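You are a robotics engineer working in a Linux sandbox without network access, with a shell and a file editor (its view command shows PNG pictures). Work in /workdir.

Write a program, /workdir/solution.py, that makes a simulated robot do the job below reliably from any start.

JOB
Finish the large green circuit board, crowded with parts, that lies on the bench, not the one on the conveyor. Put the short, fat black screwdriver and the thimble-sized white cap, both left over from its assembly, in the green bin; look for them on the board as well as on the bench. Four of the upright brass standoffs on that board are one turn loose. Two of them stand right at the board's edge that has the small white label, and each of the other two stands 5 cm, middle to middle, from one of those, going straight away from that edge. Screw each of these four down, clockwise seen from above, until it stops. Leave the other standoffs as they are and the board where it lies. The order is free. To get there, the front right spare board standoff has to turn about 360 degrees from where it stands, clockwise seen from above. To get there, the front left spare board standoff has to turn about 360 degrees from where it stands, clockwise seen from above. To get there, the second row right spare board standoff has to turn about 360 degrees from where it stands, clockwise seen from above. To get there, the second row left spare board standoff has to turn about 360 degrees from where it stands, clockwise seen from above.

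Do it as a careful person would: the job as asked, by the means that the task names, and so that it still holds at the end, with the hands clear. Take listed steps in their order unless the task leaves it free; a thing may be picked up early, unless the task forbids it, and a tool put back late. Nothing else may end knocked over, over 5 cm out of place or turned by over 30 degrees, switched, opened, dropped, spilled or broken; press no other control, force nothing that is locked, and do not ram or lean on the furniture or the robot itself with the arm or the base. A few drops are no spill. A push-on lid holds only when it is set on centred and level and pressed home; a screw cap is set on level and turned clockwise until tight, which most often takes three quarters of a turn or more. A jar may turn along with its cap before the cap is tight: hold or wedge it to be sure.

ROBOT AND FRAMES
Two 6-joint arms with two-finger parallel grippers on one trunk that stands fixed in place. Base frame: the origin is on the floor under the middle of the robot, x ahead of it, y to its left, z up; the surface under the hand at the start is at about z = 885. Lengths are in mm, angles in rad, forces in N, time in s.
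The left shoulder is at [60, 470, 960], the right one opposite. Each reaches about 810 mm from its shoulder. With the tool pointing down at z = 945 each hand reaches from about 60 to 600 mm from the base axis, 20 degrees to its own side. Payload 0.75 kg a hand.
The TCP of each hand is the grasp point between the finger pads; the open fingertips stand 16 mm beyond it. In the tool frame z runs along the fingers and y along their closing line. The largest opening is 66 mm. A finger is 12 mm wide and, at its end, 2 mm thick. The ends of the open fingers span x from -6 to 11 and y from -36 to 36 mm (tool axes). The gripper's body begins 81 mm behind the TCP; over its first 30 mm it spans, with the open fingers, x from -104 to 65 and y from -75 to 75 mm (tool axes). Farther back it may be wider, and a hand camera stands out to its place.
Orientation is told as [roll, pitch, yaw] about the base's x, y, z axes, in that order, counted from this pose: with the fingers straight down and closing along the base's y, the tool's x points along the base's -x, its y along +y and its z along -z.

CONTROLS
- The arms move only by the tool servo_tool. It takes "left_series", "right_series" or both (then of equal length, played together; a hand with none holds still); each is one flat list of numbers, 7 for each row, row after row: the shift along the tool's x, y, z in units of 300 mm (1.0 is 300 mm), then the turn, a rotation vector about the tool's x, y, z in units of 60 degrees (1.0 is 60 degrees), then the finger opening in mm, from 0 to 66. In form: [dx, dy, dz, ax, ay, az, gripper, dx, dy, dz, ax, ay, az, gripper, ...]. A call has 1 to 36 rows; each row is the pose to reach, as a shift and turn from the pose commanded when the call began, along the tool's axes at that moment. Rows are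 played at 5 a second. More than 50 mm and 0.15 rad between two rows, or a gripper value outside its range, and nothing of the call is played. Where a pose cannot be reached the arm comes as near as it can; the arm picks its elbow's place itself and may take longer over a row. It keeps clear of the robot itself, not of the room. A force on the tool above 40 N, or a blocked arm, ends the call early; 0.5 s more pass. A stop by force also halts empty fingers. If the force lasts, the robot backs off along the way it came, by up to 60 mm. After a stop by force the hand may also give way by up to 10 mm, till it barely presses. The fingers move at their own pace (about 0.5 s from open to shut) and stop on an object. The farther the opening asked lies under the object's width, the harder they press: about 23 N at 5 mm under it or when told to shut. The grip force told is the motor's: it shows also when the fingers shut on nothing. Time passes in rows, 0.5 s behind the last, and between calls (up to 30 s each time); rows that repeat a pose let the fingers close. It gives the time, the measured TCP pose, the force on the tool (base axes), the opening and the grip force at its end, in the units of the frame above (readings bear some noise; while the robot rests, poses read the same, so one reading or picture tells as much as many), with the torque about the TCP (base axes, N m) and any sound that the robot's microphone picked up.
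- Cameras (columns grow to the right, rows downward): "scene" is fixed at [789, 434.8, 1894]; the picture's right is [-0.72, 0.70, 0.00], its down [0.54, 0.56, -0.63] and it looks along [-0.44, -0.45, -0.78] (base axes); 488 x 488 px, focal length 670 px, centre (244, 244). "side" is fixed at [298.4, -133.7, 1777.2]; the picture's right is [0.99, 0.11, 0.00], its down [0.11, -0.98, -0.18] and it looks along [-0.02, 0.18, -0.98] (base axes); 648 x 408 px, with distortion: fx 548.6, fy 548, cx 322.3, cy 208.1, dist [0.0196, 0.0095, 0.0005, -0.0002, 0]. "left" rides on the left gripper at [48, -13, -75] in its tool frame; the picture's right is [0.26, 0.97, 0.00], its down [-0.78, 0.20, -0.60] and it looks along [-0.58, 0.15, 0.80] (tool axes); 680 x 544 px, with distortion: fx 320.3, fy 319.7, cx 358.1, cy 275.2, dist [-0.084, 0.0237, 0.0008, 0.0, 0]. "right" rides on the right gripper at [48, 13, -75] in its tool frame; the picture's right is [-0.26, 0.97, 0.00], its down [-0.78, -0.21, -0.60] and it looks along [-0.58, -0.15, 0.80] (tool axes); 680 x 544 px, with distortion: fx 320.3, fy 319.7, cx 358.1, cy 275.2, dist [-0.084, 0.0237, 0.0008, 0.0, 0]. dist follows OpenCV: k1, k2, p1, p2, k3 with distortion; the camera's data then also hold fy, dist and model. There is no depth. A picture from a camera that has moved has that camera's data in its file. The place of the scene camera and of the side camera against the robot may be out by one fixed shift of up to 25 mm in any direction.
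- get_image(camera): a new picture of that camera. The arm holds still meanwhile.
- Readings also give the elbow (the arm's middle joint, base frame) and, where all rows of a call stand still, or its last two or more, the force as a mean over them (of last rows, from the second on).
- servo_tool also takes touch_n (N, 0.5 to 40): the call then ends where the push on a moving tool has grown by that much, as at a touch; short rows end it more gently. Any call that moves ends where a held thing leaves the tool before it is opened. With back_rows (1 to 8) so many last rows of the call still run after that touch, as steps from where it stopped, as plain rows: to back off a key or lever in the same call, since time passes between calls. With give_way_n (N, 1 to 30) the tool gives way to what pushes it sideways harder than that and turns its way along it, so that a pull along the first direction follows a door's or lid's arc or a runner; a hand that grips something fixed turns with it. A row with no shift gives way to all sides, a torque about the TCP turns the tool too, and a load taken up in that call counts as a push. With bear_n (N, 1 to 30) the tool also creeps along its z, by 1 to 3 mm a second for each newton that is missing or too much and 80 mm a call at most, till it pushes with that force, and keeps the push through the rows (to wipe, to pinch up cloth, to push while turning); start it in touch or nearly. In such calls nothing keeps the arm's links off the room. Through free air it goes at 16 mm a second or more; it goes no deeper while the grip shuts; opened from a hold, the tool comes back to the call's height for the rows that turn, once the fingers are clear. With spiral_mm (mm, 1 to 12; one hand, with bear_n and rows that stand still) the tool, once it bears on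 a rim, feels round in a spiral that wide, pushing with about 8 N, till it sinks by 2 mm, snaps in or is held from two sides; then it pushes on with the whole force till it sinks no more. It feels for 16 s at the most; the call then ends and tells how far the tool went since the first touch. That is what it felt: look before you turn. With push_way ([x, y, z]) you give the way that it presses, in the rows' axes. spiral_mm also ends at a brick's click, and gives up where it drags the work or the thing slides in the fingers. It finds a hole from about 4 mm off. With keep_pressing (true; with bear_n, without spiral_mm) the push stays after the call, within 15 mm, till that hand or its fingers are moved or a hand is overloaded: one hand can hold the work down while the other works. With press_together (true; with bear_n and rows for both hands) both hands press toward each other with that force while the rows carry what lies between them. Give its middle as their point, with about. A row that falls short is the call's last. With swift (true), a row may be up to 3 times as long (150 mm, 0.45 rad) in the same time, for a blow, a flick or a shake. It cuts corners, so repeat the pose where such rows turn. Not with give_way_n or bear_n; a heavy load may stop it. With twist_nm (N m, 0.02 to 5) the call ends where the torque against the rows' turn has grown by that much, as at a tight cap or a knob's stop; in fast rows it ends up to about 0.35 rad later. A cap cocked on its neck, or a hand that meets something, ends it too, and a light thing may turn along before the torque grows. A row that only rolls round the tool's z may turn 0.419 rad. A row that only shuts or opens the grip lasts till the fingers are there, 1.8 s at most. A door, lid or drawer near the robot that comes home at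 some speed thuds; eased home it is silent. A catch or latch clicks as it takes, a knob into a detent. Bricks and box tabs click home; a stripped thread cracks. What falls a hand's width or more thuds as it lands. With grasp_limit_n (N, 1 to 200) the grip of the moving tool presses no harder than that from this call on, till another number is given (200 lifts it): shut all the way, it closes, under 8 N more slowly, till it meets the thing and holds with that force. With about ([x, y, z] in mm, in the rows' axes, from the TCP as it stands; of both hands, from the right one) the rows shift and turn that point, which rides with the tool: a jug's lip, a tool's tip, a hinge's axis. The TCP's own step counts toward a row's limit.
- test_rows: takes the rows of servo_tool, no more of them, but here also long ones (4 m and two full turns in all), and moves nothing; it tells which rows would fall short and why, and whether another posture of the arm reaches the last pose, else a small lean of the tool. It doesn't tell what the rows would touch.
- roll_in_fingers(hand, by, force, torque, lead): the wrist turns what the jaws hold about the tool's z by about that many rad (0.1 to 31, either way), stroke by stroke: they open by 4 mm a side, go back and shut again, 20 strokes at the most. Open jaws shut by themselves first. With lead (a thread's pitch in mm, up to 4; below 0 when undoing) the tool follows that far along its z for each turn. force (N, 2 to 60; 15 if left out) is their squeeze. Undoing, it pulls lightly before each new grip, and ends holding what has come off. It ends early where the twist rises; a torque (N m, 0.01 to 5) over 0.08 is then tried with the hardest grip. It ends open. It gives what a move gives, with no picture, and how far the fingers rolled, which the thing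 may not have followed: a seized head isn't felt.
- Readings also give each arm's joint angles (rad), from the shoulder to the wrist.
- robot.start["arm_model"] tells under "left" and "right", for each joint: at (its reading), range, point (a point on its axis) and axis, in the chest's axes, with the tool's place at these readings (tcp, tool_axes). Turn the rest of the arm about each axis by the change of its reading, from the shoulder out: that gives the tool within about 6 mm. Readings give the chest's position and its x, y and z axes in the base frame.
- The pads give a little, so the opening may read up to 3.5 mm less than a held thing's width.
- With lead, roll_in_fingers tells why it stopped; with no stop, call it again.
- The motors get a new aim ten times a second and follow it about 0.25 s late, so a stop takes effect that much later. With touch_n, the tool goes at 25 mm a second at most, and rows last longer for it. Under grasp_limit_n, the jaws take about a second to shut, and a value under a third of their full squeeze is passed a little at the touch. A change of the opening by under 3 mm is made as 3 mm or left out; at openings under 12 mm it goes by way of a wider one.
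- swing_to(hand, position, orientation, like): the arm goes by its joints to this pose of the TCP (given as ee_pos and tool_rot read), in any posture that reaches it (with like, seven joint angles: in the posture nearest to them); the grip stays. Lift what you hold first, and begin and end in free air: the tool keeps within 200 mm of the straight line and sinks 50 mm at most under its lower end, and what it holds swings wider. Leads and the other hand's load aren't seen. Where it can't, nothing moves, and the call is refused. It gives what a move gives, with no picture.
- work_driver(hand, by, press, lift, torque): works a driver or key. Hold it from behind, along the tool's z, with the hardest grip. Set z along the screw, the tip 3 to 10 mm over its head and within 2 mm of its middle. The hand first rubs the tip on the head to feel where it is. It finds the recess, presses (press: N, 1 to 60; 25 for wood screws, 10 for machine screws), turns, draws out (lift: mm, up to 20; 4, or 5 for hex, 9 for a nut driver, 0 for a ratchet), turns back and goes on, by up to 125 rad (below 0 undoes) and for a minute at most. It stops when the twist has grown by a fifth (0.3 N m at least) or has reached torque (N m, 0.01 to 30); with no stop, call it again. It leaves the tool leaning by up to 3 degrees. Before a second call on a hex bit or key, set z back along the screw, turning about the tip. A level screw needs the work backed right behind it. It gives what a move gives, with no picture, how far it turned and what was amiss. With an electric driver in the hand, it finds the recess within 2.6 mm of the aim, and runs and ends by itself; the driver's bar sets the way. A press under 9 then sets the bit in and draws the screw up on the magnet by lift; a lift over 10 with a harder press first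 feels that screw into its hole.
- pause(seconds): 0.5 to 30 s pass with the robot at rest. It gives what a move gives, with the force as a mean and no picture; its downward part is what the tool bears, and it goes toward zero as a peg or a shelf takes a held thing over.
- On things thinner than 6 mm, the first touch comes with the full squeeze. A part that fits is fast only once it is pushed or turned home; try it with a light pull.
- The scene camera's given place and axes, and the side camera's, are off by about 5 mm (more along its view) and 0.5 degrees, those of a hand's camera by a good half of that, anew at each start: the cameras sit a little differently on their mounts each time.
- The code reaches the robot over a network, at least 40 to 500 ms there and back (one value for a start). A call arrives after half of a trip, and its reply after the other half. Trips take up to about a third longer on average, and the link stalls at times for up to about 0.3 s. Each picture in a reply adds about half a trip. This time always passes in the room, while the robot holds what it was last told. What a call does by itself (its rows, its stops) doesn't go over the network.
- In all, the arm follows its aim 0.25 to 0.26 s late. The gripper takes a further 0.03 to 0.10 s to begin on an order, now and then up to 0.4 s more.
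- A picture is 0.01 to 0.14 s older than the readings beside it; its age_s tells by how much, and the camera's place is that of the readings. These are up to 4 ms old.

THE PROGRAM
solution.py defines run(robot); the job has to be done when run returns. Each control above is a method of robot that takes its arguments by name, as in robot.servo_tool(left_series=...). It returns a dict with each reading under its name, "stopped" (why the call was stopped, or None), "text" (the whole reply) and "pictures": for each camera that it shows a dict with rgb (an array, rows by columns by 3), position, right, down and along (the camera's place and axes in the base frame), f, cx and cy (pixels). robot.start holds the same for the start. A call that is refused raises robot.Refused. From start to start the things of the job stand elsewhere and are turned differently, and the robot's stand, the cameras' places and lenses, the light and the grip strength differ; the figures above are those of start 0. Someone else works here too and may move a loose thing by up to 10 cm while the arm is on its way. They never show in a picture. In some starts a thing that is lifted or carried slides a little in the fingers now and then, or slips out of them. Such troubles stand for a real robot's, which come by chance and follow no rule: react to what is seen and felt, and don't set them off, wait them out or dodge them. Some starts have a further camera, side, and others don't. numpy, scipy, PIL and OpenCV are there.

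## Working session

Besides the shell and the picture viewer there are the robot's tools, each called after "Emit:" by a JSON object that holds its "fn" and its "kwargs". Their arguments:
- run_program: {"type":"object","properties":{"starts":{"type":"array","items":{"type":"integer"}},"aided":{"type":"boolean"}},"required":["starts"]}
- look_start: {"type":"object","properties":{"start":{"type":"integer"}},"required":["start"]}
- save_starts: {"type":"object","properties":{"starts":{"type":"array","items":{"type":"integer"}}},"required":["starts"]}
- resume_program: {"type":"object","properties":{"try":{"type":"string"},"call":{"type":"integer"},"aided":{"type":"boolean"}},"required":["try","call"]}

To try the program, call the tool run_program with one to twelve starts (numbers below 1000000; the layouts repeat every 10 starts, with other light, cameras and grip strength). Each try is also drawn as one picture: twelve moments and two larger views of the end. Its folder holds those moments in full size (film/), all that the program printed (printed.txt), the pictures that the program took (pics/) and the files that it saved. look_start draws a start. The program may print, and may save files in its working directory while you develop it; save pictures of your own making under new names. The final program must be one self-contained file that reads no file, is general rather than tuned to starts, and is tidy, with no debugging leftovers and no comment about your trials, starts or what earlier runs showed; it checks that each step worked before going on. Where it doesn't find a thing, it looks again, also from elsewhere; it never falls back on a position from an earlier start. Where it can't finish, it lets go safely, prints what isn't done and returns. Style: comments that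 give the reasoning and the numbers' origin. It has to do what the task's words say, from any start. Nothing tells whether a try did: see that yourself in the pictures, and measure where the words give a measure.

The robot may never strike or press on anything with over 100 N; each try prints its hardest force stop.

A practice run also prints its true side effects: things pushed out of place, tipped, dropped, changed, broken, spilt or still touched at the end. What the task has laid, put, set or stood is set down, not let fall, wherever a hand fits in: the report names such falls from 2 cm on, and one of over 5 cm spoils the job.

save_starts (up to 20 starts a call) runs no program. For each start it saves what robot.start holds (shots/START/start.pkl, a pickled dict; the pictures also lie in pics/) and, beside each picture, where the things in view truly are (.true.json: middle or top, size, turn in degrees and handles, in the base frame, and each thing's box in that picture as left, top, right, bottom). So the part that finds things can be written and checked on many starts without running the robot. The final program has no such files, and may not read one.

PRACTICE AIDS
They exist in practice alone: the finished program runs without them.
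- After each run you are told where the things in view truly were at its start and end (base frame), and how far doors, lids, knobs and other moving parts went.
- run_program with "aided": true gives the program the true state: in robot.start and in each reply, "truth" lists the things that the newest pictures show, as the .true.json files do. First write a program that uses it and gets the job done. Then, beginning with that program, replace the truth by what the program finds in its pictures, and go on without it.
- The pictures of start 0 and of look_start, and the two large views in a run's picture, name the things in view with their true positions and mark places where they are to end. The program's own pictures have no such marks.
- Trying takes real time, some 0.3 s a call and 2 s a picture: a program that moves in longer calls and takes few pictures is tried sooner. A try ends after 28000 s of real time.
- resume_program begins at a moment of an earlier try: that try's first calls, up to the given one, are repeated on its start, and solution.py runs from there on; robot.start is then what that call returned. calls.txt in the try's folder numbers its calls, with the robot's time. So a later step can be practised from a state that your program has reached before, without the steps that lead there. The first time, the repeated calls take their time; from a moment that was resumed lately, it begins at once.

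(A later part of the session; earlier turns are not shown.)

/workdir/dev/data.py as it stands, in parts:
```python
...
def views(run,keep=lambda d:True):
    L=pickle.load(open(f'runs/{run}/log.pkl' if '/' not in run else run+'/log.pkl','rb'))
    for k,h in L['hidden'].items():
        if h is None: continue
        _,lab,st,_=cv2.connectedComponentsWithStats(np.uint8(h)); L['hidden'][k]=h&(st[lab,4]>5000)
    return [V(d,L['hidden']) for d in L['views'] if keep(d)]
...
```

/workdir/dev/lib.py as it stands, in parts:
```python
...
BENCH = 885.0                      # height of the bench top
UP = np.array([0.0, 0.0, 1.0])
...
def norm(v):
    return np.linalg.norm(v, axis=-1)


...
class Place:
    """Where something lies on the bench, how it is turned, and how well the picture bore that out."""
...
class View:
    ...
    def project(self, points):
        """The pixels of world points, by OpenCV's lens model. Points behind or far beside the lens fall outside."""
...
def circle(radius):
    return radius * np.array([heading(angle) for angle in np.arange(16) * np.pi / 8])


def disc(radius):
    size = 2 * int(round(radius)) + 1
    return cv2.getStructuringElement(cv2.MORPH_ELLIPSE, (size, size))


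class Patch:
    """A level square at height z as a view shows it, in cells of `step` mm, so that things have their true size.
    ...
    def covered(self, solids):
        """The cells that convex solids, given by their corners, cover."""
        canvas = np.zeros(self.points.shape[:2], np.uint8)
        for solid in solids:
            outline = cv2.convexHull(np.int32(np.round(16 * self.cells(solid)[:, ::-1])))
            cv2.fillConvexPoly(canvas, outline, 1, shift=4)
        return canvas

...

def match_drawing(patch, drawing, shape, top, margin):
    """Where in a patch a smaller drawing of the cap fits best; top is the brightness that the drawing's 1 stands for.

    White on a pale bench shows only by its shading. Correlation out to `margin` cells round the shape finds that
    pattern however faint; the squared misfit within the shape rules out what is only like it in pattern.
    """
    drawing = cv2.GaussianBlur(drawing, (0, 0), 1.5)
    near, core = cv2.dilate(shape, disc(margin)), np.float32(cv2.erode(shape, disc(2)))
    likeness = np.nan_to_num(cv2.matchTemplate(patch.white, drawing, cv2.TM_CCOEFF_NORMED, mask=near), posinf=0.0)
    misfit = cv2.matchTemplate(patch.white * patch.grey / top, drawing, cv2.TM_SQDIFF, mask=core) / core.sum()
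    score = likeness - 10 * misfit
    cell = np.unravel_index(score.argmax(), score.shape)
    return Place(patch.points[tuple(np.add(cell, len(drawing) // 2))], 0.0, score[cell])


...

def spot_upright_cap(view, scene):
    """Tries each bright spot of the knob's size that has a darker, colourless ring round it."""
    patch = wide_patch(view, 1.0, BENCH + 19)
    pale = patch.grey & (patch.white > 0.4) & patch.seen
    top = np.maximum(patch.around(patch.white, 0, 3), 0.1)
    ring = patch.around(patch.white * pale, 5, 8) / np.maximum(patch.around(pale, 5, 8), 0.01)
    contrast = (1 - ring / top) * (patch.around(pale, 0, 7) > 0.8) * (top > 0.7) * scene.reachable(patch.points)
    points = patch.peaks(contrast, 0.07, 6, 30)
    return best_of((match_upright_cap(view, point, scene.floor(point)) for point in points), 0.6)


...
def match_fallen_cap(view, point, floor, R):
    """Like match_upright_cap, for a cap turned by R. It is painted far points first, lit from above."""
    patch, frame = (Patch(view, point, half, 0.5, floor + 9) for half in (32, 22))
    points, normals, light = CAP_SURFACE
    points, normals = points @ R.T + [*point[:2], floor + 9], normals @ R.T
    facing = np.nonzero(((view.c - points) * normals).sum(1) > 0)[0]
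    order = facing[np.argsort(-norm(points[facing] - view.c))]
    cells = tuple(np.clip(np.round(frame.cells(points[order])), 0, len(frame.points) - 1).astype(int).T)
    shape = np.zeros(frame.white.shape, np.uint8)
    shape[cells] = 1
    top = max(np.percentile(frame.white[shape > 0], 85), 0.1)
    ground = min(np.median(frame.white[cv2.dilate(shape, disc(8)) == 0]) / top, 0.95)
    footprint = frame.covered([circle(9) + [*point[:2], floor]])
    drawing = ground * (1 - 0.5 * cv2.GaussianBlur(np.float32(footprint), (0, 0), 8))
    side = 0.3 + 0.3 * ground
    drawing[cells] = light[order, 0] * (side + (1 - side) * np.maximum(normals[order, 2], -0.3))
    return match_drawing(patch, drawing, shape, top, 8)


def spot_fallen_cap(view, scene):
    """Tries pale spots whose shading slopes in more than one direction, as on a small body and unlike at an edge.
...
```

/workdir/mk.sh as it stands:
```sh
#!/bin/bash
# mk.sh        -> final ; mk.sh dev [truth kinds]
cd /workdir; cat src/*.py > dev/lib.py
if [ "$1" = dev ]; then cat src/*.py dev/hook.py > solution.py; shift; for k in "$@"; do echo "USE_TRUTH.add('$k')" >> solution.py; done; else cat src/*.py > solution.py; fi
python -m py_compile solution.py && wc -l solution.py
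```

```bash
cd /workdir && cp dev/lib.py dev/lib021.py && python - <<'E'
def sub(f,a,b):
    s=open(f).read(); assert s.count(a)==1,(f,a,s.count(a)); open(f,'w').write(s.replace(a,b))
f='src/d_things.py'
s=open(f).read(); a=s.index('def match_drawing'); b=s.index('def spot_upright_cap')
s=s[:a]+'''def match_drawing(patch, drawing, shape, top):
    """Where in a patch a smaller drawing of the cap fits best; top is the brightness that the drawing's 1 stands for.

    White on a pale bench shows only by its shading, and the bin or the hand may cast more shade over that. So only
    detail finer than 2.5 mm is compared, and only within the cap's shape. Correlation finds the pattern; the squared
    misfit rules out what is like it but much fainter or stronger.
    """
    def detail(image, known):
        smooth, weight = (cv2.GaussianBlur(np.float32(part), (0, 0), 5) for part in (image * known, known))
        return np.float32((image - smooth / np.maximum(weight, 1e-3)) * known)

    picture = detail(patch.white / top, patch.seen)
    drawing = detail(cv2.GaussianBlur(drawing, (0, 0), 1.0), np.ones_like(shape))
    likeness = cv2.matchTemplate(picture, drawing, cv2.TM_CCOEFF_NORMED, mask=shape)
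    misfit = cv2.matchTemplate(picture, drawing, cv2.TM_SQDIFF, mask=shape) / shape.sum()
    score = np.nan_to_num(likeness, posinf=0.0, neginf=0.0) - 6 * misfit
    cell = np.unravel_index(score.argmax(), score.shape)
    return Place(patch.points[tuple(np.add(cell, len(drawing) // 2))], 0.0, score[cell])


def match_upright_cap(view, point, floor):
    """Draws the standing cap as this view would show it, and matches that near a point.

    The knob's top is brightest. The sides are darker, the more so on dark ground, and a soft shadow lies round it.
    """
    patch, frame = (Patch(view, point, half, 0.5, floor + 18) for half in (24, 20))
    base = np.append(point[:2], floor)

    def drum(radius, low, high):
        return frame.covered([np.vstack([base + circle(radius) + height * UP for height in (low, high)])])

    shape, top = drum(9, 0, 11) | drum(4.7, 11, 18), max(np.median(frame.white[drum(3, 18, 18) > 0]), 0.1)
    ground = min(np.median(frame.white[cv2.dilate(shape, disc(6)) == 0]) / top, 0.95)
    drawing = ground * (1 - 0.4 * cv2.GaussianBlur(np.float32(drum(9, 0, 0)), (0, 0), 6))
    side, shoulder = 0.3 + 0.4 * ground, 0.65 + 0.23 * ground
    for *part, shade in ((9, 0, 11, side), (9, 11, 11, shoulder), (4.7, 11, 18, 0.5), (4.7, 18, 18, 1.0)):
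        drawing[drum(*part) > 0] = shade
    return match_drawing(patch, drawing, shape, top)


'''+s[b:]
open(f,'w').write(s)
sub(f,'''    """Tries each bright spot of the knob's size that has a darker, colourless ring round it."""''',
'''    """Tries each bright spot of the knob's size that has a darker, colourless ring round it.

    From close by the cap scores 0.65 or more and its nearest likeness, a capacitor, 0.45 or less.
    """''')
sub(f,"for point in points), 0.6)","for point in points), 0.54)")
sub(f,"match_drawing(patch, drawing, shape, top, 8)","match_drawing(patch, drawing, shape, top)")
E
./mk.sh dev; cat > dev/y12.py <<'E'
import sys; sys.path.insert(0,'dev')
import data,lib,lib021,numpy as np,pickle,glob
from lib import norm,BENCH
class S(lib.Job):
    def __init__(s,v): s.board=v.board; s.bin=v.bin; s.places={}; s.touched=set()
    def reachable(s,p): return np.min([norm(p[...,:2]-[60,y]) for y in(470,-470)],0)<740
def allof(L,v):
    got=[]; b=L.best_of
    def bo(places,least=-9): got.extend(places); return None
    L.best_of=bo
    try: L.spot_fallen_cap(v,S(v))
    finally: L.best_of=b
    return got
rows=[]
for run,fallen in (('011_start2',1),('012_start21',1),('013_start30',1),('013_start36',1),('017_start47',0),('018_start53',0),('018_start54',0)):
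    V=data.views(run,lambda d:'sight_standoff' not in d['why'] and 'cap' in d['T'] and d['board'] and d['grip']>60 and (not fallen or (d['T']['cap'][3] or 0)>20))
    for v in V[:26]:
        T=v.T['cap']; px=v.project([*T[0],T[2]]); vis=0<px[0]<680 and 0<px[1]<544 and not v.arm.hidden[int(px[1]),int(px[0])]
        r=[run,v.n,fallen and vis,v.c[2]-BENCH<215 and norm(v.c[:2]-T[0])<130,T[2]>895.5]
        for L in (lib021,lib):
            g=allof(L,v); r+=[max([p.score for p in g if norm(p.xy-T[0])<9],default=-1),max([p.score for p in g if norm(p.xy-T[0])>30],default=-1)]
        up=lib.spot_upright_cap(v,S(v)); r.append(up.score if up and norm(up.xy-T[0])<15 else -1)
        rows.append(r)
pickle.dump(rows,open('/tmp/fall.pkl','wb'))
for r in rows:
    if r[2] and r[3]: print(r[:2],r[4],np.round(r[5:],2))
A=np.array([r[2:] for r in rows],float)
for name,c in(('old',3),('new',5)):
    print(name,'far pos',np.percentile(A[(A[:,0]>0)&(A[:,1]==0),c],[25,50,75]).round(2),'neg',np.sort(A[:,c+1])[::-1][[0,1,2,5,10,30]].round(2),'neg close',np.sort(A[A[:,1]>0,c+1])[::-1][:5].round(2))
E
time python dev/y12.py 2>&1 | tail -40
```

```text
1665 solution.py
['012_start21', 347] True [ 0.61 -0.17  0.58  0.53 -1.  ]
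['013_start30', 93] False [ 0.76 -0.12  0.81  0.54 -1.  ]
['013_start30', 97] False [ 0.74  0.09  0.78  0.47 -1.  ]
['013_start30', 100] False [ 0.72  0.08  0.79  0.53 -1.  ]
['013_start30', 117] False [ 0.86 -0.12  0.81  0.59 -1.  ]
['013_start30', 121] False [ 0.91  0.21  0.8   0.58 -1.  ]
['013_start30', 124] False [ 0.8   0.23  0.72  0.52 -1.  ]
['013_start30', 169] False [ 0.84 -0.14  0.56  0.5  -1.  ]
['013_start30', 173] False [ 0.78  0.23  0.73  0.61 -1.  ]
['013_start30', 176] False [ 0.68  0.22  0.72  0.55 -1.  ]
['013_start30', 192] False [ 0.77 -0.17  0.85  0.55 -1.  ]
['013_start30', 196] False [ 0.85  0.24  0.72  0.6  -1.  ]
['013_start30', 199] False [ 0.77  0.09  0.51  0.51 -1.  ]
['013_start30', 238] True [-1.    0.43 -1.    0.52 -1.  ]
['013_start30', 242] True [ 0.42 -0.1   0.46  0.51 -1.  ]
['013_start30', 245] True [ 0.57 -0.56  0.41  0.42 -1.  ]
['013_start36', 104] False [ 0.81 -0.04  0.8   0.47 -1.  ]
['013_start36', 108] False [ 0.83  0.25  0.83  0.59 -1.  ]
['013_start36', 111] False [ 0.78  0.35  0.78  0.56 -1.  ]
['013_start36', 130] True [ 0.22 -0.04  0.3   0.52 -1.  ]
['013_start36', 136] True [ 0.22  0.13  0.62  0.5  -1.  ]
['013_start36', 140] True [-1.    0.09  0.18  0.36 -1.  ]
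['013_start36', 156] False [ 0.92  0.37  0.76  0.51 -1.  ]
['013_start36', 158] False [ 0.93  0.08  0.79  0.46 -1.  ]
['013_start36', 161] False [ 0.93  0.1   0.81  0.5  -1.  ]
['013_start36', 164] False [ 0.93  0.08  0.79  0.48 -1.  ]
['013_start36', 167] False [ 0.93  0.08  0.79  0.48 -1.  ]
['013_start36', 170] False [ 0.93  0.13  0.8   0.51 -1.  ]
['013_start36', 173] False [ 0.92  0.09  0.77  0.46 -1.  ]
['013_start36', 176] False [ 0.92  0.11  0.79  0.48 -1.  ]
old far pos [-1.    0.31  0.84] neg [0.65 0.65 0.63 0.62 0.58 0.46] neg close [0.49 0.43 0.37 0.37 0.35]
new far pos [-1.    0.48  0.81] neg [0.69 0.69 0.68 0.65 0.62 0.6 ] neg close [0.61 0.6  0.6  0.59 0.59]
real	8m53.119s
user	8m53.434s
sys	0m0.684s
```

```bash
cd /workdir && cat src/d_things.py && grep -n "def match_drawing" -A32 dev/final_021.py
```

```text
# ================================================================================== seeing the bin and loose things

# Boxes are (u from, u to, v from, v to, top[, bottom]) in a thing's own frame, with heights above the bench.
# The bin is 163 x 106 x 44 mm. Its u runs from the cut-down front to the back.
BIN_FLOOR_HALF = np.array([72.0, 44.0])
BIN_FLOOR, BIN_RIM = BENCH + 3.0, BENCH + 44.0
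BIN_BODY = [(-76, 47, 0), (75, 47, 0), (-80, 49, 30), (-23, 49, 44), (76, 49, 44)]  # the corners of one side
BIN_FLANGE = (-23, 81.5, -52.3, 52.3, 44, 41)
BIN_WALLS = [(-81, -73, -49, 49, 30), (72, 82, -53, 53, 44), (-81, -50, -49, -44, 37), (-81, -50, 44, 49, 37),
             (-50, 82, -53, -44, 44), (-50, 82, 44, 53, 44)]
# The board's black parts look like the screwdriver's handle. With the bare board, the rows of other tall parts and
# the standoffs, they are also what the fingers have to miss.
BLACK_PARTS = [(-4, 24, -83, -53, 32), (-4, 23, 40, 98, 32), (57, 69, -8, 13, 18), (57, 69, -88, -67, 18)]
BOARD_PARTS = [(-128, 128, -114, 114, 5), (-128, -60, -114, 114, 28), (105, 128, -114, 114, 25),
               (70, 78, -114, 114, 20), *BLACK_PARTS, *[(u - 4, u + 4, v - 4, v + 4, 33) for u, v in STANDOFFS]]
# The screwdriver's profile as (u, radius), from the butt over belly, neck and collar to the tip of the blade.
PROFILE = [(-19.5, 10.0), (-17, 15.0), (-11, 17.8), (-1, 18.0), (8, 16.8), (18, 13.2), (22, 12.8), (25, 13.5),
           (28, 13.0), (28, 3.0), (73, 3.0)]
HANDLE_AXIS = 16.5  # above what it lies on
# The cap is a drum 9 mm in radius and 11 high, with a knob on it that is 4.7 in radius and ends at 18.


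def corners(u0, u1, v0, v1, top, bottom=0.0):
    return np.array(list(itertools.product((u0, u1), (v0, v1), (BENCH + bottom, BENCH + top))))


BIN_SOLIDS = [[(u, side * v, BENCH + z) for u, v, z in BIN_BODY for side in (-1, 1)], corners(*BIN_FLANGE)]


def circle(radius):
    return radius * np.array([heading(angle) for angle in np.arange(16) * np.pi / 8])


def disc(radius):
    size = 2 * int(round(radius)) + 1
    return cv2.getStructuringElement(cv2.MORPH_ELLIPSE, (size, size))


class Patch:
    """A level square at height z as a view shows it, in cells of `step` mm, so that things have their true size.

    grey marks cells without colour or blown out, white is their brightness (low for coloured cells), and seen marks
    those that are in the picture, not behind the hand, and looked at within 60 degrees of straight down.
    """

    def __init__(self, view, centre, half, step, z):
        self.view, self.step = view, step
        self.points = grid(centre, half, step, z)
        pixels = view.project(self.points)
        self.colour = sample(view.image, pixels)
        self.high, low = self.colour.max(2), self.colour.min(2)
        self.grey = (self.high - low < 0.06 + 0.14 * self.high) | (low > 0.85)
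        self.white = np.where(self.grey, self.high, low)
        steep = norm(self.points[..., :2] - view.c[:2]) < 1.8 * (view.c[2] - z)
        self.seen = steep & (sample(np.float32(~view.arm.hidden), pixels) > 0.9)

    def cells(self, points):
        """Where world points of any height appear in the patch."""
        eye, origin = self.view.c, self.points[0, 0]
        cast = eye + (points - eye) * (origin[2] - eye[2]) / (points[:, 2:] - eye[2])
        return (cast - origin)[:, :2] / self.step

    def covered(self, solids):
        """The cells that convex solids, given by their corners, cover."""
        canvas = np.zeros(self.points.shape[:2], np.uint8)
        for solid in solids:
            outline = cv2.convexHull(np.int32(np.round(16 * self.cells(solid)[:, ::-1])))
            cv2.fillConvexPoly(canvas, outline, 1, shift=4)
        return canvas

    def around(self, image, inner, outer):
        """The image's mean over a ring round each cell."""
        kernel = np.float32(disc(outer / self.step))
        hole = disc(inner / self.step) if inner else np.zeros((1, 1))
        kernel -= np.pad(hole, (len(kernel) - len(hole)) // 2)
        return cv2.filter2D(np.float32(image), -1, kernel / kernel.sum())

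    def peaks(self, score, least, apart, count):
        """The points of the highest peaks of a score. A slight slope is added so that a plateau gives just one."""
        score = score + 1e-7 * np.arange(len(score))[:, None] + 1e-9 * np.arange(len(score))
        cells = np.argwhere((score >= cv2.dilate(score, disc(apart / self.step))) & (score > least))
        cells = sorted(map(tuple, cells), key=lambda cell: -score[cell])
        return [self.points[cell] for cell in cells[:count]]


def wide_patch(view, step, z):
    """All of a view that is near enough to be of use."""
    return Patch(view, view.middle(z), min(1.2 * (view.c[2] - z), 330), step, z)


def best_of(places, least=-np.inf):
    return max((place for place in places if place.score > least), key=lambda place: place.score, default=None)


def fit_outline(view, evidence, solids, guess, z, size, band, stages):
    """Slides and turns a thing's outline till it has the thing's colour just inside and another just outside.

    evidence(patch) is 1 for that colour, -1 for any other and 0 where there is no telling, so a perfect fit scores 1.
    Each stage is (mm a cell, mm to search, degrees to try); among equal fits the nearest wins.
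    """
    for step, reach, yaws in stages:
        patch, frame = Patch(view, guess.xy, size + reach, step, z), Patch(view, guess.xy, size, step, z)
        signs, fits = np.float32(evidence(patch)), []
        shifts = grid([0, 0], reach, step, 0)
        for yaw in guess.yaw + np.radians(yaws):
            shape = frame.covered(map(Place(guess.xy, yaw).world, solids))
            inner, outer = shape - cv2.erode(shape, disc(band / step)), cv2.dilate(shape, disc(band / step)) - shape
            kernel = np.float32(inner / inner.sum() - outer / outer.sum()) / 2
            score = cv2.matchTemplate(signs, kernel, cv2.TM_CCORR) - 2e-4 * norm(shifts)
            cell = np.unravel_index(score.argmax(), score.shape)
            fits.append(Place(guess.xy + shifts[cell][:2], yaw, score[cell]))
        guess = best_of(fits)
    return guess


def bin_evidence(patch, board):
    """Green speaks for the bin. Dark may be a shadow or the screwdriver, and the board is green too: no telling."""
    red, green, blue = np.moveaxis(cv2.blur(patch.colour, (3, 3)), 2, 0)
    is_green = green > 1.2 * np.maximum(red, blue) + 0.03
    on_board = patch.covered([board.world(corners(-132, 132, -118, 118, 25))]) > 0
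    return np.where(is_green, 1.0, np.where(patch.high < 0.45, 0.0, -1.0)) * (patch.seen & ~on_board)


def spot_bin(view, scene):
    """Fits the bin to the greenest areas. Its two ends look much alike, so each stage tries it both ways round."""
    def evidence(patch):
        return bin_evidence(patch, scene.board)

    patch = wide_patch(view, 4.0, BIN_RIM)
    stages = [(3.0, 75, np.arange(0, 360, 6)), (2.0, 12, np.r_[-6:7:2, 174:187:2]), (1.0, 4, [-2, -1, 0, 1, 2, 180])]
    return best_of((fit_outline(view, evidence, BIN_SOLIDS, Place(point), BIN_RIM, 150, 6, stages)
                    for point in patch.peaks(patch.around(evidence(patch) > 0, 0, 60), 0.15, 90, 2)), 0.1)


def bin_in_place(view, scene):
    """Whether a view from over the bin, which shows only part of it, agrees with its place.

    It asks for green from 4 to 14 mm inside the outline and none as far outside. Gleam and the held thing account
    for up to an eighth against, so a fifth means that the bin has been moved.
    """
    patch = Patch(view, scene.bin.xy, 220, 1.0, BIN_RIM)
    shape = np.float32(patch.covered(map(scene.bin.world, BIN_SOLIDS)))
    inside = cv2.erode(shape, disc(4)) - cv2.erode(shape, disc(14))
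    outside = cv2.dilate(shape, disc(14)) - cv2.dilate(shape, disc(4))
    agreement = bin_evidence(patch, scene.board) * (inside - outside)
    return np.sum(agreement < 0) < 0.2 * np.sum(agreement != 0)


def spot_screwdriver(view, scene):
    """Fits the screwdriver to dark blobs that are as thick as its handle and end within its length."""
    def evidence(patch, gleam=0.0):
        fixed = patch.covered([scene.board.world(corners(*box)) for box in BLACK_PARTS]) > 0
        light = cv2.morphologyEx(patch.high, cv2.MORPH_OPEN, disc(gleam / patch.step))
        return np.where(patch.grey & (light < 0.52), 1.0 * ~fixed, -1.0) * patch.seen

    def fit(point):
        # The blade tells which way it points, once the streak of light along it is wiped out. Wiping blurs the
        # outline, so the handle alone, unwiped, then gives the exact place.
        stages = [(1.0, 16, np.arange(0, 360, 8)), (0.5, 2, np.arange(-6, 7, 2))]
        whole = fit_outline(view, lambda patch: evidence(patch, 2.5), solids, Place(point), z, 84, 4, stages)
        handle = fit_outline(view, evidence, solids[:-1], whole, z, 50, 4, [(0.5, 2, [0])])
        return Place(handle.xy, handle.yaw, (handle.score + whole.score) / 2)

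    z = BENCH + 1.5 + HANDLE_AXIS  # between its heights on the bench, on the board and in the bin
    rings = [circle(radius)[:, ::-1] + [u, 0, z] for u, radius in PROFILE]
    solids = [np.vstack(pair) for pair in zip(rings, rings[1:])]
    patch = wide_patch(view, 2.0, z)
    signs = evidence(patch)
    blobs = patch.around(signs, 0, 14) - patch.around(signs > 0, 32, 40)
    return best_of(map(fit, patch.peaks(blobs * scene.reachable(patch.points), 0.3, 25, 3)), 0.35)


def match_drawing(patch, drawing, shape, top):
    """Where in a patch a smaller drawing of the cap fits best; top is the brightness that the drawing's 1 stands for.

    White on a pale bench shows only by its shading, and the bin or the hand may cast more shade over that. So only
    detail finer than 2.5 mm is compared, and only within the cap's shape. Correlation finds the pattern; the squared
    misfit rules out what is like it but much fainter or stronger.
    """
    def detail(image, known):
        smooth, weight = (cv2.GaussianBlur(np.float32(part), (0, 0), 5) for part in (image * known, known))
        return np.float32((image - smooth / np.maximum(weight, 1e-3)) * known)

    picture = detail(patch.white / top, patch.seen)
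    drawing = detail(cv2.GaussianBlur(drawing, (0, 0), 1.0), np.ones_like(shape))
    likeness = cv2.matchTemplate(picture, drawing, cv2.TM_CCOEFF_NORMED, mask=shape)
    misfit = cv2.matchTemplate(picture, drawing, cv2.TM_SQDIFF, mask=shape) / shape.sum()
    score = np.nan_to_num(likeness, posinf=0.0, neginf=0.0) - 6 * misfit
    cell = np.unravel_index(score.argmax(), score.shape)
    return Place(patch.points[tuple(np.add(cell, len(drawing) // 2))], 0.0, score[cell])


def match_upright_cap(view, point, floor):
    """Draws the standing cap as this view would show it, and matches that near a point.

    The knob's top is brightest. The sides are darker, the more so on dark ground, and a soft shadow lies round it.
    """
    patch, frame = (Patch(view, point, half, 0.5, floor + 18) for half in (24, 20))
    base = np.append(point[:2], floor)

    def drum(radius, low, high):
        return frame.covered([np.vstack([base + circle(radius) + height * UP for height in (low, high)])])

    shape, top = drum(9, 0, 11) | drum(4.7, 11, 18), max(np.median(frame.white[drum(3, 18, 18) > 0]), 0.1)
    ground = min(np.median(frame.white[cv2.dilate(shape, disc(6)) == 0]) / top, 0.95)
    drawing = ground * (1 - 0.4 * cv2.GaussianBlur(np.float32(drum(9, 0, 0)), (0, 0), 6))
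    side, shoulder = 0.3 + 0.4 * ground, 0.65 + 0.23 * ground
    for *part, shade in ((9, 0, 11, side), (9, 11, 11, shoulder), (4.7, 11, 18, 0.5), (4.7, 18, 18, 1.0)):
        drawing[drum(*part) > 0] = shade
    return match_drawing(patch, drawing, shape, top)


def spot_upright_cap(view, scene):
    """Tries each bright spot of the knob's size that has a darker, colourless ring round it.

    From close by the cap scores 0.65 or more and its nearest likeness, a capacitor, 0.45 or less.
    """
    patch = wide_patch(view, 1.0, BENCH + 19)
    pale = patch.grey & (patch.white > 0.4) & patch.seen
    top = np.maximum(patch.around(patch.white, 0, 3), 0.1)
    ring = patch.around(patch.white * pale, 5, 8) / np.maximum(patch.around(pale, 5, 8), 0.01)
    contrast = (1 - ring / top) * (patch.around(pale, 0, 7) > 0.8) * (top > 0.7) * scene.reachable(patch.points)
    points = patch.peaks(contrast, 0.07, 6, 30)
    return best_of((match_upright_cap(view, point, scene.floor(point)) for point in points), 0.54)


def cap_surface():
    """Points a third of a millimetre apart all over the cap, about its middle, with normals and share of light."""
    faces = [((0, -9), (9, -9), (0, -1), 1.0), ((9, -9), (9, 2), (1, 0), 1.0), ((9, 2), (4.7, 2), (0, 1), 0.78),
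             ((4.7, 2), (4.7, 9), (1, 0), 1.0), ((4.7, 9), (0, 9), (0, 1), 1.0)]
    rows = []
    for start, end, (out, up), light in faces:
        for radius, height in np.linspace(start, end, 34):
            for angle in np.linspace(0, 2 * np.pi, int(20 * radius) + 1):
                rows.append([*(radius * heading(angle) + height * UP), *(out * heading(angle) + up * UP), light])
    return np.split(np.array(rows), [3, 6], axis=1)


CAP_SURFACE = cap_surface()
# A cap that has slipped out of the fingers may stand on its head, or lie on its side pointing any way.
FALLEN = [turn([np.pi, 0, 0])] + [turn(np.pi / 2 * heading(angle)) for angle in np.arange(20) * np.pi / 10]


def match_fallen_cap(view, point, floor, R):
    """Like match_upright_cap, for a cap turned by R. It is painted far points first, lit from above."""
    patch, frame = (Patch(view, point, half, 0.5, floor + 9) for half in (32, 22))
    points, normals, light = CAP_SURFACE
    points, normals = points @ R.T + [*point[:2], floor + 9], normals @ R.T
    facing = np.nonzero(((view.c - points) * normals).sum(1) > 0)[0]
    order = facing[np.argsort(-norm(points[facing] - view.c))]
    cells = tuple(np.clip(np.round(frame.cells(points[order])), 0, len(frame.points) - 1).astype(int).T)
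    shape = np.zeros(frame.white.shape, np.uint8)
    shape[cells] = 1
    top = max(np.percentile(frame.white[shape > 0], 85), 0.1)
    ground = min(np.median(frame.white[cv2.dilate(shape, disc(8)) == 0]) / top, 0.95)
    footprint = frame.covered([circle(9) + [*point[:2], floor]])
    drawing = ground * (1 - 0.5 * cv2.GaussianBlur(np.float32(footprint), (0, 0), 8))
    side = 0.3 + 0.3 * ground
    drawing[cells] = light[order, 0] * (side + (1 - side) * np.maximum(normals[order, 2], -0.3))
    return match_drawing(patch, drawing, shape, top)


def spot_fallen_cap(view, scene):
    """Tries pale spots whose shading slopes in more than one direction, as on a small body and unlike at an edge.

    The board has many such spots, so it gets its own share of tries and cannot crowd out those on the bench.
    """
    patch = wide_patch(view, 1.0, BENCH + 12)
    pale = patch.grey & (patch.white > 0.3) & patch.seen
    slope = np.array(np.gradient(cv2.GaussianBlur(patch.white, (0, 0), 1.0))) * cv2.erode(np.uint8(pale), disc(2))
    down, across = slope / np.maximum(np.hypot(*slope), 0.06)
    a, b, c = (cv2.GaussianBlur(product, (0, 0), 7) for product in (down * down, across * across, down * across))
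    score = (a * b - c * c) * (patch.around(pale, 0, 8) > 0.9) * (patch.around(patch.white, 0, 6) > 0.5)
    score *= scene.reachable(patch.points)
    board = np.all(np.abs(scene.board.local(patch.points)[..., :2]) < BOARD_HALF, -1)
    points = patch.peaks(score * ~board, 1e-4, 9, 5) + patch.peaks(score * board, 1e-4, 9, 4)
    return best_of((match_fallen_cap(view, point, scene.floor(point), R) for point in points for R in FALLEN), 0.7)


def spot_cap_in_bin(view, scene):
    """Within the bin's green walls, and off the screwdriver, a pale blob 14 mm across can only be the cap."""
    patch = Patch(view, scene.bin.xy, 90, 1.0, BIN_FLOOR + 9)
    u, v = BIN_FLOOR_HALF
    inside = np.all([patch.covered([scene.bin.world(corners(-u, u, -v, v, z, z))]) for z in (12, 44)], 0)
    others = [place.world(corners(*box)) for thing, place in scene.places.items() if thing is not CAP
              for box in thing.boxes()]
    red, green, blue = np.moveaxis(cv2.blur(patch.colour, (3, 3)), 2, 0)
    pale = patch.grey & (green < 1.06 * np.maximum(red, blue)) & (green > 0.3)
    share = patch.around(pale & patch.seen & inside & (patch.covered(others) == 0), 0, 7)
    return best_of(Place(point, 0.0, 0.5) for point in patch.peaks(share, 0.65, 10, 1))


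def spot_cap(view, scene):
    """The cap stands until the fingers have been at it. The looser searches are kept for after that."""
    found = spot_upright_cap(view, scene)
    if found is None and CAP in scene.touched:
        found = spot_fallen_cap(view, scene) or spot_cap_in_bin(view, scene)
    return found


class Thing:
    """A loose thing and the way to take it.

    balls (u, v, height, radius) stand in for its body, and hold is the point to take it at. bites are how far the
    fingertips may reach past that point, the best first. width is the range of openings that tell that it is held.
    """

    def __init__(self, name, spot, balls, hold, bites, width, opening, force):
        self.name, self.spot, self.balls, self.hold = name, spot, np.array(balls, float), np.array(hold, float)
        self.bites, self.width, self.opening, self.force = bites, width, opening, force
        self.round = len(balls) == 1

    def boxes(self):
        return [(u - radius, u + radius, -radius, radius, z + radius + 3) for u, _, z, radius in self.balls]


# A thin cap gives in a grip, so it is held lightly; the knob alone, 9.4 mm thick, counts as a hold too.
CAP = Thing("cap", spot_cap, balls=[(0, 0, 9, 9)], hold=(0, 0, 7.0), bites=(4.0,),
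            width=(7.0, 20.5), opening=34.0, force=10.0)
# The screwdriver is held hard at the belly, near its centre of weight; by the neck it would swing. The fingers
# open only 4 mm a side, as it may lie between tall parts.
SCREWDRIVER = Thing("screwdriver", spot_screwdriver,
                    balls=[(-5, 0, HANDLE_AXIS, 16.5), (5, 0, HANDLE_AXIS, 16), (16, 0, HANDLE_AXIS, 12),
                           *[(u, 0, HANDLE_AXIS, 3) for u in range(34, 71, 9)]],
                    hold=(8, 0, HANDLE_AXIS), bites=(11.0, 8.0, 5.0), width=(22.0, 39.0), opening=44.0, force=200.0)
812:def match_drawing(patch, drawing, shape, top, margin):
813-    """Where in a patch a smaller drawing of the cap fits best; top is the brightness that the drawing's 1 stands for.
814-
815-    White on a pale bench shows only by its shading. Correlation out to `margin` cells round the shape finds that
816-    pattern however faint; the squared misfit within the shape rules out what is only like it in pattern.
817-    """
818-    drawing = cv2.GaussianBlur(drawing, (0, 0), 1.5)
819-    near, core = cv2.dilate(shape, disc(margin)), np.float32(cv2.erode(shape, disc(2)))
820-    likeness = np.nan_to_num(cv2.matchTemplate(patch.white, drawing, cv2.TM_CCOEFF_NORMED, mask=near), posinf=0.0)
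821-    misfit = cv2.matchTemplate(patch.white * patch.grey / top, drawing, cv2.TM_SQDIFF, mask=core) / core.sum()
822-    score = likeness - 10 * misfit
823-    cell = np.unravel_index(score.argmax(), score.shape)
824-    return Place(patch.points[tuple(np.add(cell, len(drawing) // 2))], 0.0, score[cell])
825-
826-
827-def match_upright_cap(view, point, floor):
828-    """Draws the standing cap as this view would show it, and matches that near a point.
829-
830-    The knob's top is brightest. The sides are darker, the more so on dark ground, and a soft shadow lies round it.
831-    """
832-    patch, frame = (Patch(view, point, half, 0.5, floor + 18) for half in (24, 20))
833-    base = np.append(point[:2], floor)
834-
835-    def drum(radius, low, high):
836-        return frame.covered([np.vstack([base + circle(radius) + height * UP for height in (low, high)])])
837-
838-    shape, top = drum(9, 0, 11) | drum(4.7, 11, 18), np.median(frame.white[drum(3, 18, 18) > 0])
839-    ground = min(np.median(frame.white[cv2.dilate(shape, disc(6)) == 0]) / top, 0.95)
840-    drawing = ground * (1 - 0.4 * cv2.GaussianBlur(np.float32(drum(9, 0, 0)), (0, 0), 6))
841-    side, shoulder = 0.3 + 0.3 * ground, 0.65 + 0.18 * ground
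842-    for *part, shade in ((9, 0, 11, side), (9, 11, 11, shoulder), (4.7, 11, 18, 0.62), (4.7, 18, 18, 1.0)):
843-        drawing[drum(*part) > 0] = shade
844-    return match_drawing(patch, drawing, shape, top, 6)
```

```bash
cd /workdir && cat mk.sh && cat dev/y1.py && wc -l src/*.py && grep -n "def match_fallen_cap" -A50 dev/final_021.py
```

```text
#!/bin/bash
# mk.sh        -> final ; mk.sh dev [truth kinds]
cd /workdir; cat src/*.py > dev/lib.py
if [ "$1" = dev ]; then cat src/*.py dev/hook.py > solution.py; shift; for k in "$@"; do echo "USE_TRUTH.add('$k')" >> solution.py; done; else cat src/*.py > solution.py; fi
python -m py_compile solution.py && wc -l solution.py
from replay import *
from lib import *
job,V=load('021_start100')
for k in (283,277): print(k,follow_board(V[k],job.board)[0].xy, job.board.xy)
job.board=follow_board(V[283],job.board)[0]
job.bin=spot_bin(V[340],job); print('bin',job.bin.xy,np.degrees(job.bin.yaw))
B=Place([431,99],np.radians(-1)); T=job.board.world(B.local([461,-138,BENCH])); print(T)
for k,v in V.items():
    if k<333: continue
    px=v.project(T+[0,0,18])
    if not(0<px[0]<680 and 0<px[1]<544) or v.arm.hidden[int(px[1]),int(px[0])]: continue
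    patch=wide_patch(v,1.0,BENCH+19)
    pale = patch.grey & (patch.white > 0.4) & patch.seen
    top = np.maximum(patch.around(patch.white, 0, 3), 0.1)
    ring = patch.around(patch.white * pale, 5, 8) / np.maximum(patch.around(pale, 5, 8), 0.01)
    near=norm(patch.points[...,:2]-T[:2])<6
    if not near.any(): print(k,'outside'); continue
    c=np.unravel_index(np.where(near,1-ring/top,-9).argmax(),near.shape); P=patch.points[c]
    m=match_upright_cap(v,P,BENCH); f=spot_cap(v,job)
    print(k,v.arm.side[0],'h%.0f'%(v.c[2]-BENCH),'d%.0f'%norm(v.c[:2]-T[:2]),'top %.2f contrast %.2f pale %.2f seen %d'%(top[c],(1-ring/top)[c],patch.around(pale,0,7)[c],patch.seen[c]),'match %.2f'%m.score,np.round(m.xy-T[:2]),'found',f and (np.round(f.xy-T[:2]),round(f.score,2)))
  131 src/a_geom.py
  147 src/b_board.py
  359 src/c_arm.py
  327 src/d_things.py
  132 src/e_plan.py
  479 src/f_job.py
 1575 total
875:def match_fallen_cap(view, point, floor, R):
876-    """Like match_upright_cap, for a cap turned by R. It is painted far points first, lit from above."""
877-    patch, frame = (Patch(view, point, half, 0.5, floor + 9) for half in (32, 22))
878-    points, normals, light = CAP_SURFACE
879-    points, normals = points @ R.T + [*point[:2], floor + 9], normals @ R.T
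880-    facing = np.nonzero(((view.c - points) * normals).sum(1) > 0)[0]
881-    order = facing[np.argsort(-norm(points[facing] - view.c))]
882-    cells = tuple(np.clip(np.round(frame.cells(points[order])), 0, len(frame.points) - 1).astype(int).T)
883-    shape = np.zeros(frame.white.shape, np.uint8)
884-    shape[cells] = 1
885-    top = max(np.percentile(frame.white[shape > 0], 85), 0.1)
886-    ground = min(np.median(frame.white[cv2.dilate(shape, disc(8)) == 0]) / top, 0.95)
887-    footprint = frame.covered([circle(9) + [*point[:2], floor]])
888-    drawing = ground * (1 - 0.5 * cv2.GaussianBlur(np.float32(footprint), (0, 0), 8))
889-    side = 0.3 + 0.3 * ground
890-    drawing[cells] = light[order, 0] * (side + (1 - side) * np.maximum(normals[order, 2], -0.3))
891-    return match_drawing(patch, drawing, shape, top, 8)
892-
893-
894-def spot_fallen_cap(view, scene):
895-    """Tries pale spots whose shading slopes in more than one direction, as on a small body and unlike at an edge.
896-
897-    The board has many such spots, so it gets its own share of tries and cannot crowd out those on the bench.
898-    """
899-    patch = wide_patch(view, 1.0, BENCH + 12)
900-    pale = patch.grey & (patch.white > 0.3) & patch.seen
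901-    slope = np.array(np.gradient(cv2.GaussianBlur(patch.white, (0, 0), 1.0))) * cv2.erode(np.uint8(pale), disc(2))
902-    down, across = slope / np.maximum(np.hypot(*slope), 0.06)
903-    a, b, c = (cv2.GaussianBlur(product, (0, 0), 7) for product in (down * down, across * across, down * across))
904-    score = (a * b - c * c) * (patch.around(pale, 0, 8) > 0.9) * (patch.around(patch.white, 0, 6) > 0.5)
905-    score *= scene.reachable(patch.points)
906-    board = np.all(np.abs(scene.board.local(patch.points)[..., :2]) < BOARD_HALF, -1)
907-    points = patch.peaks(score * ~board, 1e-4, 9, 5) + patch.peaks(score * board, 1e-4, 9, 4)
908-    return best_of((match_fallen_cap(view, point, scene.floor(point), R) for point in points for R in FALLEN), 0.7)
909-
910-
911-def spot_cap_in_bin(view, scene):
912-    """Within the bin's green walls, and off the screwdriver, a pale blob 14 mm across can only be the cap."""
913-    patch = Patch(view, scene.bin.xy, 90, 1.0, BIN_FLOOR + 9)
914-    u, v = BIN_FLOOR_HALF
915-    inside = np.all([patch.covered([scene.bin.world(corners(-u, u, -v, v, z, z))]) for z in (12, 44)], 0)
916-    others = [place.world(corners(*box)) for thing, place in scene.places.items() if thing is not CAP
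917-              for box in thing.boxes()]
918-    red, green, blue = np.moveaxis(cv2.blur(patch.colour, (3, 3)), 2, 0)
919-    pale = patch.grey & (green < 1.06 * np.maximum(red, blue)) & (green > 0.3)
920-    share = patch.around(pale & patch.seen & inside & (patch.covered(others) == 0), 0, 7)
921-    return best_of(Place(point, 0.0, 0.5) for point in patch.peaks(share, 0.65, 10, 1))
922-
923-
924-def spot_cap(view, scene):
925-    """The cap stands until the fingers have been at it. The looser searches are kept for after that."""
```

```bash
cd /workdir && python - <<'EOF'
p='src/d_things.py'
s=open(p).read()
old=s[s.index("def match_drawing("):s.index("def match_upright_cap(")]
new='''def match_drawing(patch, pattern, shades, strictness):
    """Where in a patch a smaller drawing fits best. pattern and shades are each (picture, drawing, cells to compare).

    White on a pale bench shows only by its shading. Correlation finds that pattern however faint it is; the squared
    misfit of the shades, times strictness, rules out what is like it in pattern alone.
    """
    def compare(picture, drawing, cells, method):
        return cv2.matchTemplate(np.float32(picture), np.float32(drawing), method, mask=np.float32(cells))

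    likeness = np.nan_to_num(compare(*pattern, cv2.TM_CCOEFF_NORMED), posinf=0.0, neginf=0.0)
    score = likeness - strictness * compare(*shades, cv2.TM_SQDIFF) / shades[2].sum()
    cell = np.unravel_index(score.argmax(), score.shape)
    return Place(patch.points[tuple(np.add(cell, len(pattern[1]) // 2))], 0.0, score[cell])


def fine_detail(image, known):
    """An image less its mean over some 5 cells around; cells that are not known count for nothing."""
    smooth, weight = (cv2.GaussianBlur(np.float32(part), (0, 0), 5) for part in (image * known, known))
    return (image - smooth / np.maximum(weight, 1e-3)) * known


'''
s=s.replace(old,new)
s=s.replace('''    The knob's top is brightest. The sides are darker, the more so on dark ground, and a soft shadow lies round it.
    """''','''    The knob's top is brightest. The sides are darker, the more so on dark ground, and a soft shadow lies round it.
    The bin or the hand may cast more shade over all that, so only the fine detail within the cap is compared.
    """''')
s=s.replace('''        drawing[drum(*part) > 0] = shade
    return match_drawing(patch, drawing, shape, top)
''','''        drawing[drum(*part) > 0] = shade
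    drawing = fine_detail(cv2.GaussianBlur(drawing, (0, 0), 1.0), np.ones_like(shape))
    detail = fine_detail(patch.white / top, patch.seen), drawing, shape
    return match_drawing(patch, detail, detail, 6)
''')
s=s.replace('''    """Like match_upright_cap, for a cap turned by R. It is painted far points first, lit from above."""
''','''    """Like match_upright_cap, for a cap turned by R. It is painted far points first, lit from above.

    Lying down it shows little fine detail, so its plain shades are compared, and its shadow counts to its pattern.
    """
''')
s=s.replace('''np.maximum(normals[order, 2], -0.3))
    return match_drawing(patch, drawing, shape, top)
''','''np.maximum(normals[order, 2], -0.3))
    drawing = cv2.GaussianBlur(drawing, (0, 0), 1.5)
    return match_drawing(patch, (patch.white, drawing, cv2.dilate(shape, disc(8))),
                         (patch.white * patch.grey / top, drawing, cv2.erode(shape, disc(2))), 10)
''')
open(p,'w').write(s)
EOF
./mk.sh && awk 'length>120' solution.py; cd dev && timeout 560 python y1.py; cat y12.py
```

```text
1584 solution.py
import sys; sys.path.insert(0,'dev')
import data,lib,lib021,numpy as np,pickle,glob
from lib import norm,BENCH
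class S(lib.Job):
    def __init__(s,v): s.board=v.board; s.bin=v.bin; s.places={}; s.touched=set()
    def reachable(s,p): return np.min([norm(p[...,:2]-[60,y]) for y in(470,-470)],0)<740
def allof(L,v):
    got=[]; b=L.best_of
    def bo(places,least=-9): got.extend(places); return None
    L.best_of=bo
    try: L.spot_fallen_cap(v,S(v))
    finally: L.best_of=b
    return got
rows=[]
for run,fallen in (('011_start2',1),('012_start21',1),('013_start30',1),('013_start36',1),('017_start47',0),('018_start53',0),('018_start54',0)):
    V=data.views(run,lambda d:'sight_standoff' not in d['why'] and 'cap' in d['T'] and d['board'] and d['grip']>60 and (not fallen or (d['T']['cap'][3] or 0)>20))
    for v in V[:26]:
        T=v.T['cap']; px=v.project([*T[0],T[2]]); vis=0<px[0]<680 and 0<px[1]<544 and not v.arm.hidden[int(px[1]),int(px[0])]
        r=[run,v.n,fallen and vis,v.c[2]-BENCH<215 and norm(v.c[:2]-T[0])<130,T[2]>895.5]
        for L in (lib021,lib):
            g=allof(L,v); r+=[max([p.score for p in g if norm(p.xy-T[0])<9],default=-1),max([p.score for p in g if norm(p.xy-T[0])>30],default=-1)]
        up=lib.spot_upright_cap(v,S(v)); r.append(up.score if up and norm(up.xy-T[0])<15 else -1)
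        rows.append(r)
pickle.dump(rows,open('/tmp/fall.pkl','wb'))
for r in rows:
    if r[2] and r[3]: print(r[:2],r[4],np.round(r[5:],2))
A=np.array([r[2:] for r in rows],float)
for name,c in(('old',3),('new',5)):
    print(name,'far pos',np.percentile(A[(A[:,0]>0)&(A[:,1]==0),c],[25,50,75]).round(2),'neg',np.sort(A[:,c+1])[::-1][[0,1,2,5,10,30]].round(2),'neg close',np.sort(A[A[:,1]>0,c+1])[::-1][:5].round(2))Traceback (most recent call last):
  File "/workdir/dev/y1.py", line 3, in <module>
    job,V=load('021_start100')
          ~~~~^^^^^^^^^^^^^^^^
  File "/workdir/dev/replay.py", line 12, in load
    robot=Fake(pickle.load(open(f'shots/{n}/start.pkl','rb'))); job=lib.Job(robot)
                           ~~~~^^^^^^^^^^^^^^^^^^^^^^^^^^^^^
FileNotFoundError: [Errno 2] No such file or directory: 'shots/100/start.pkl'
```

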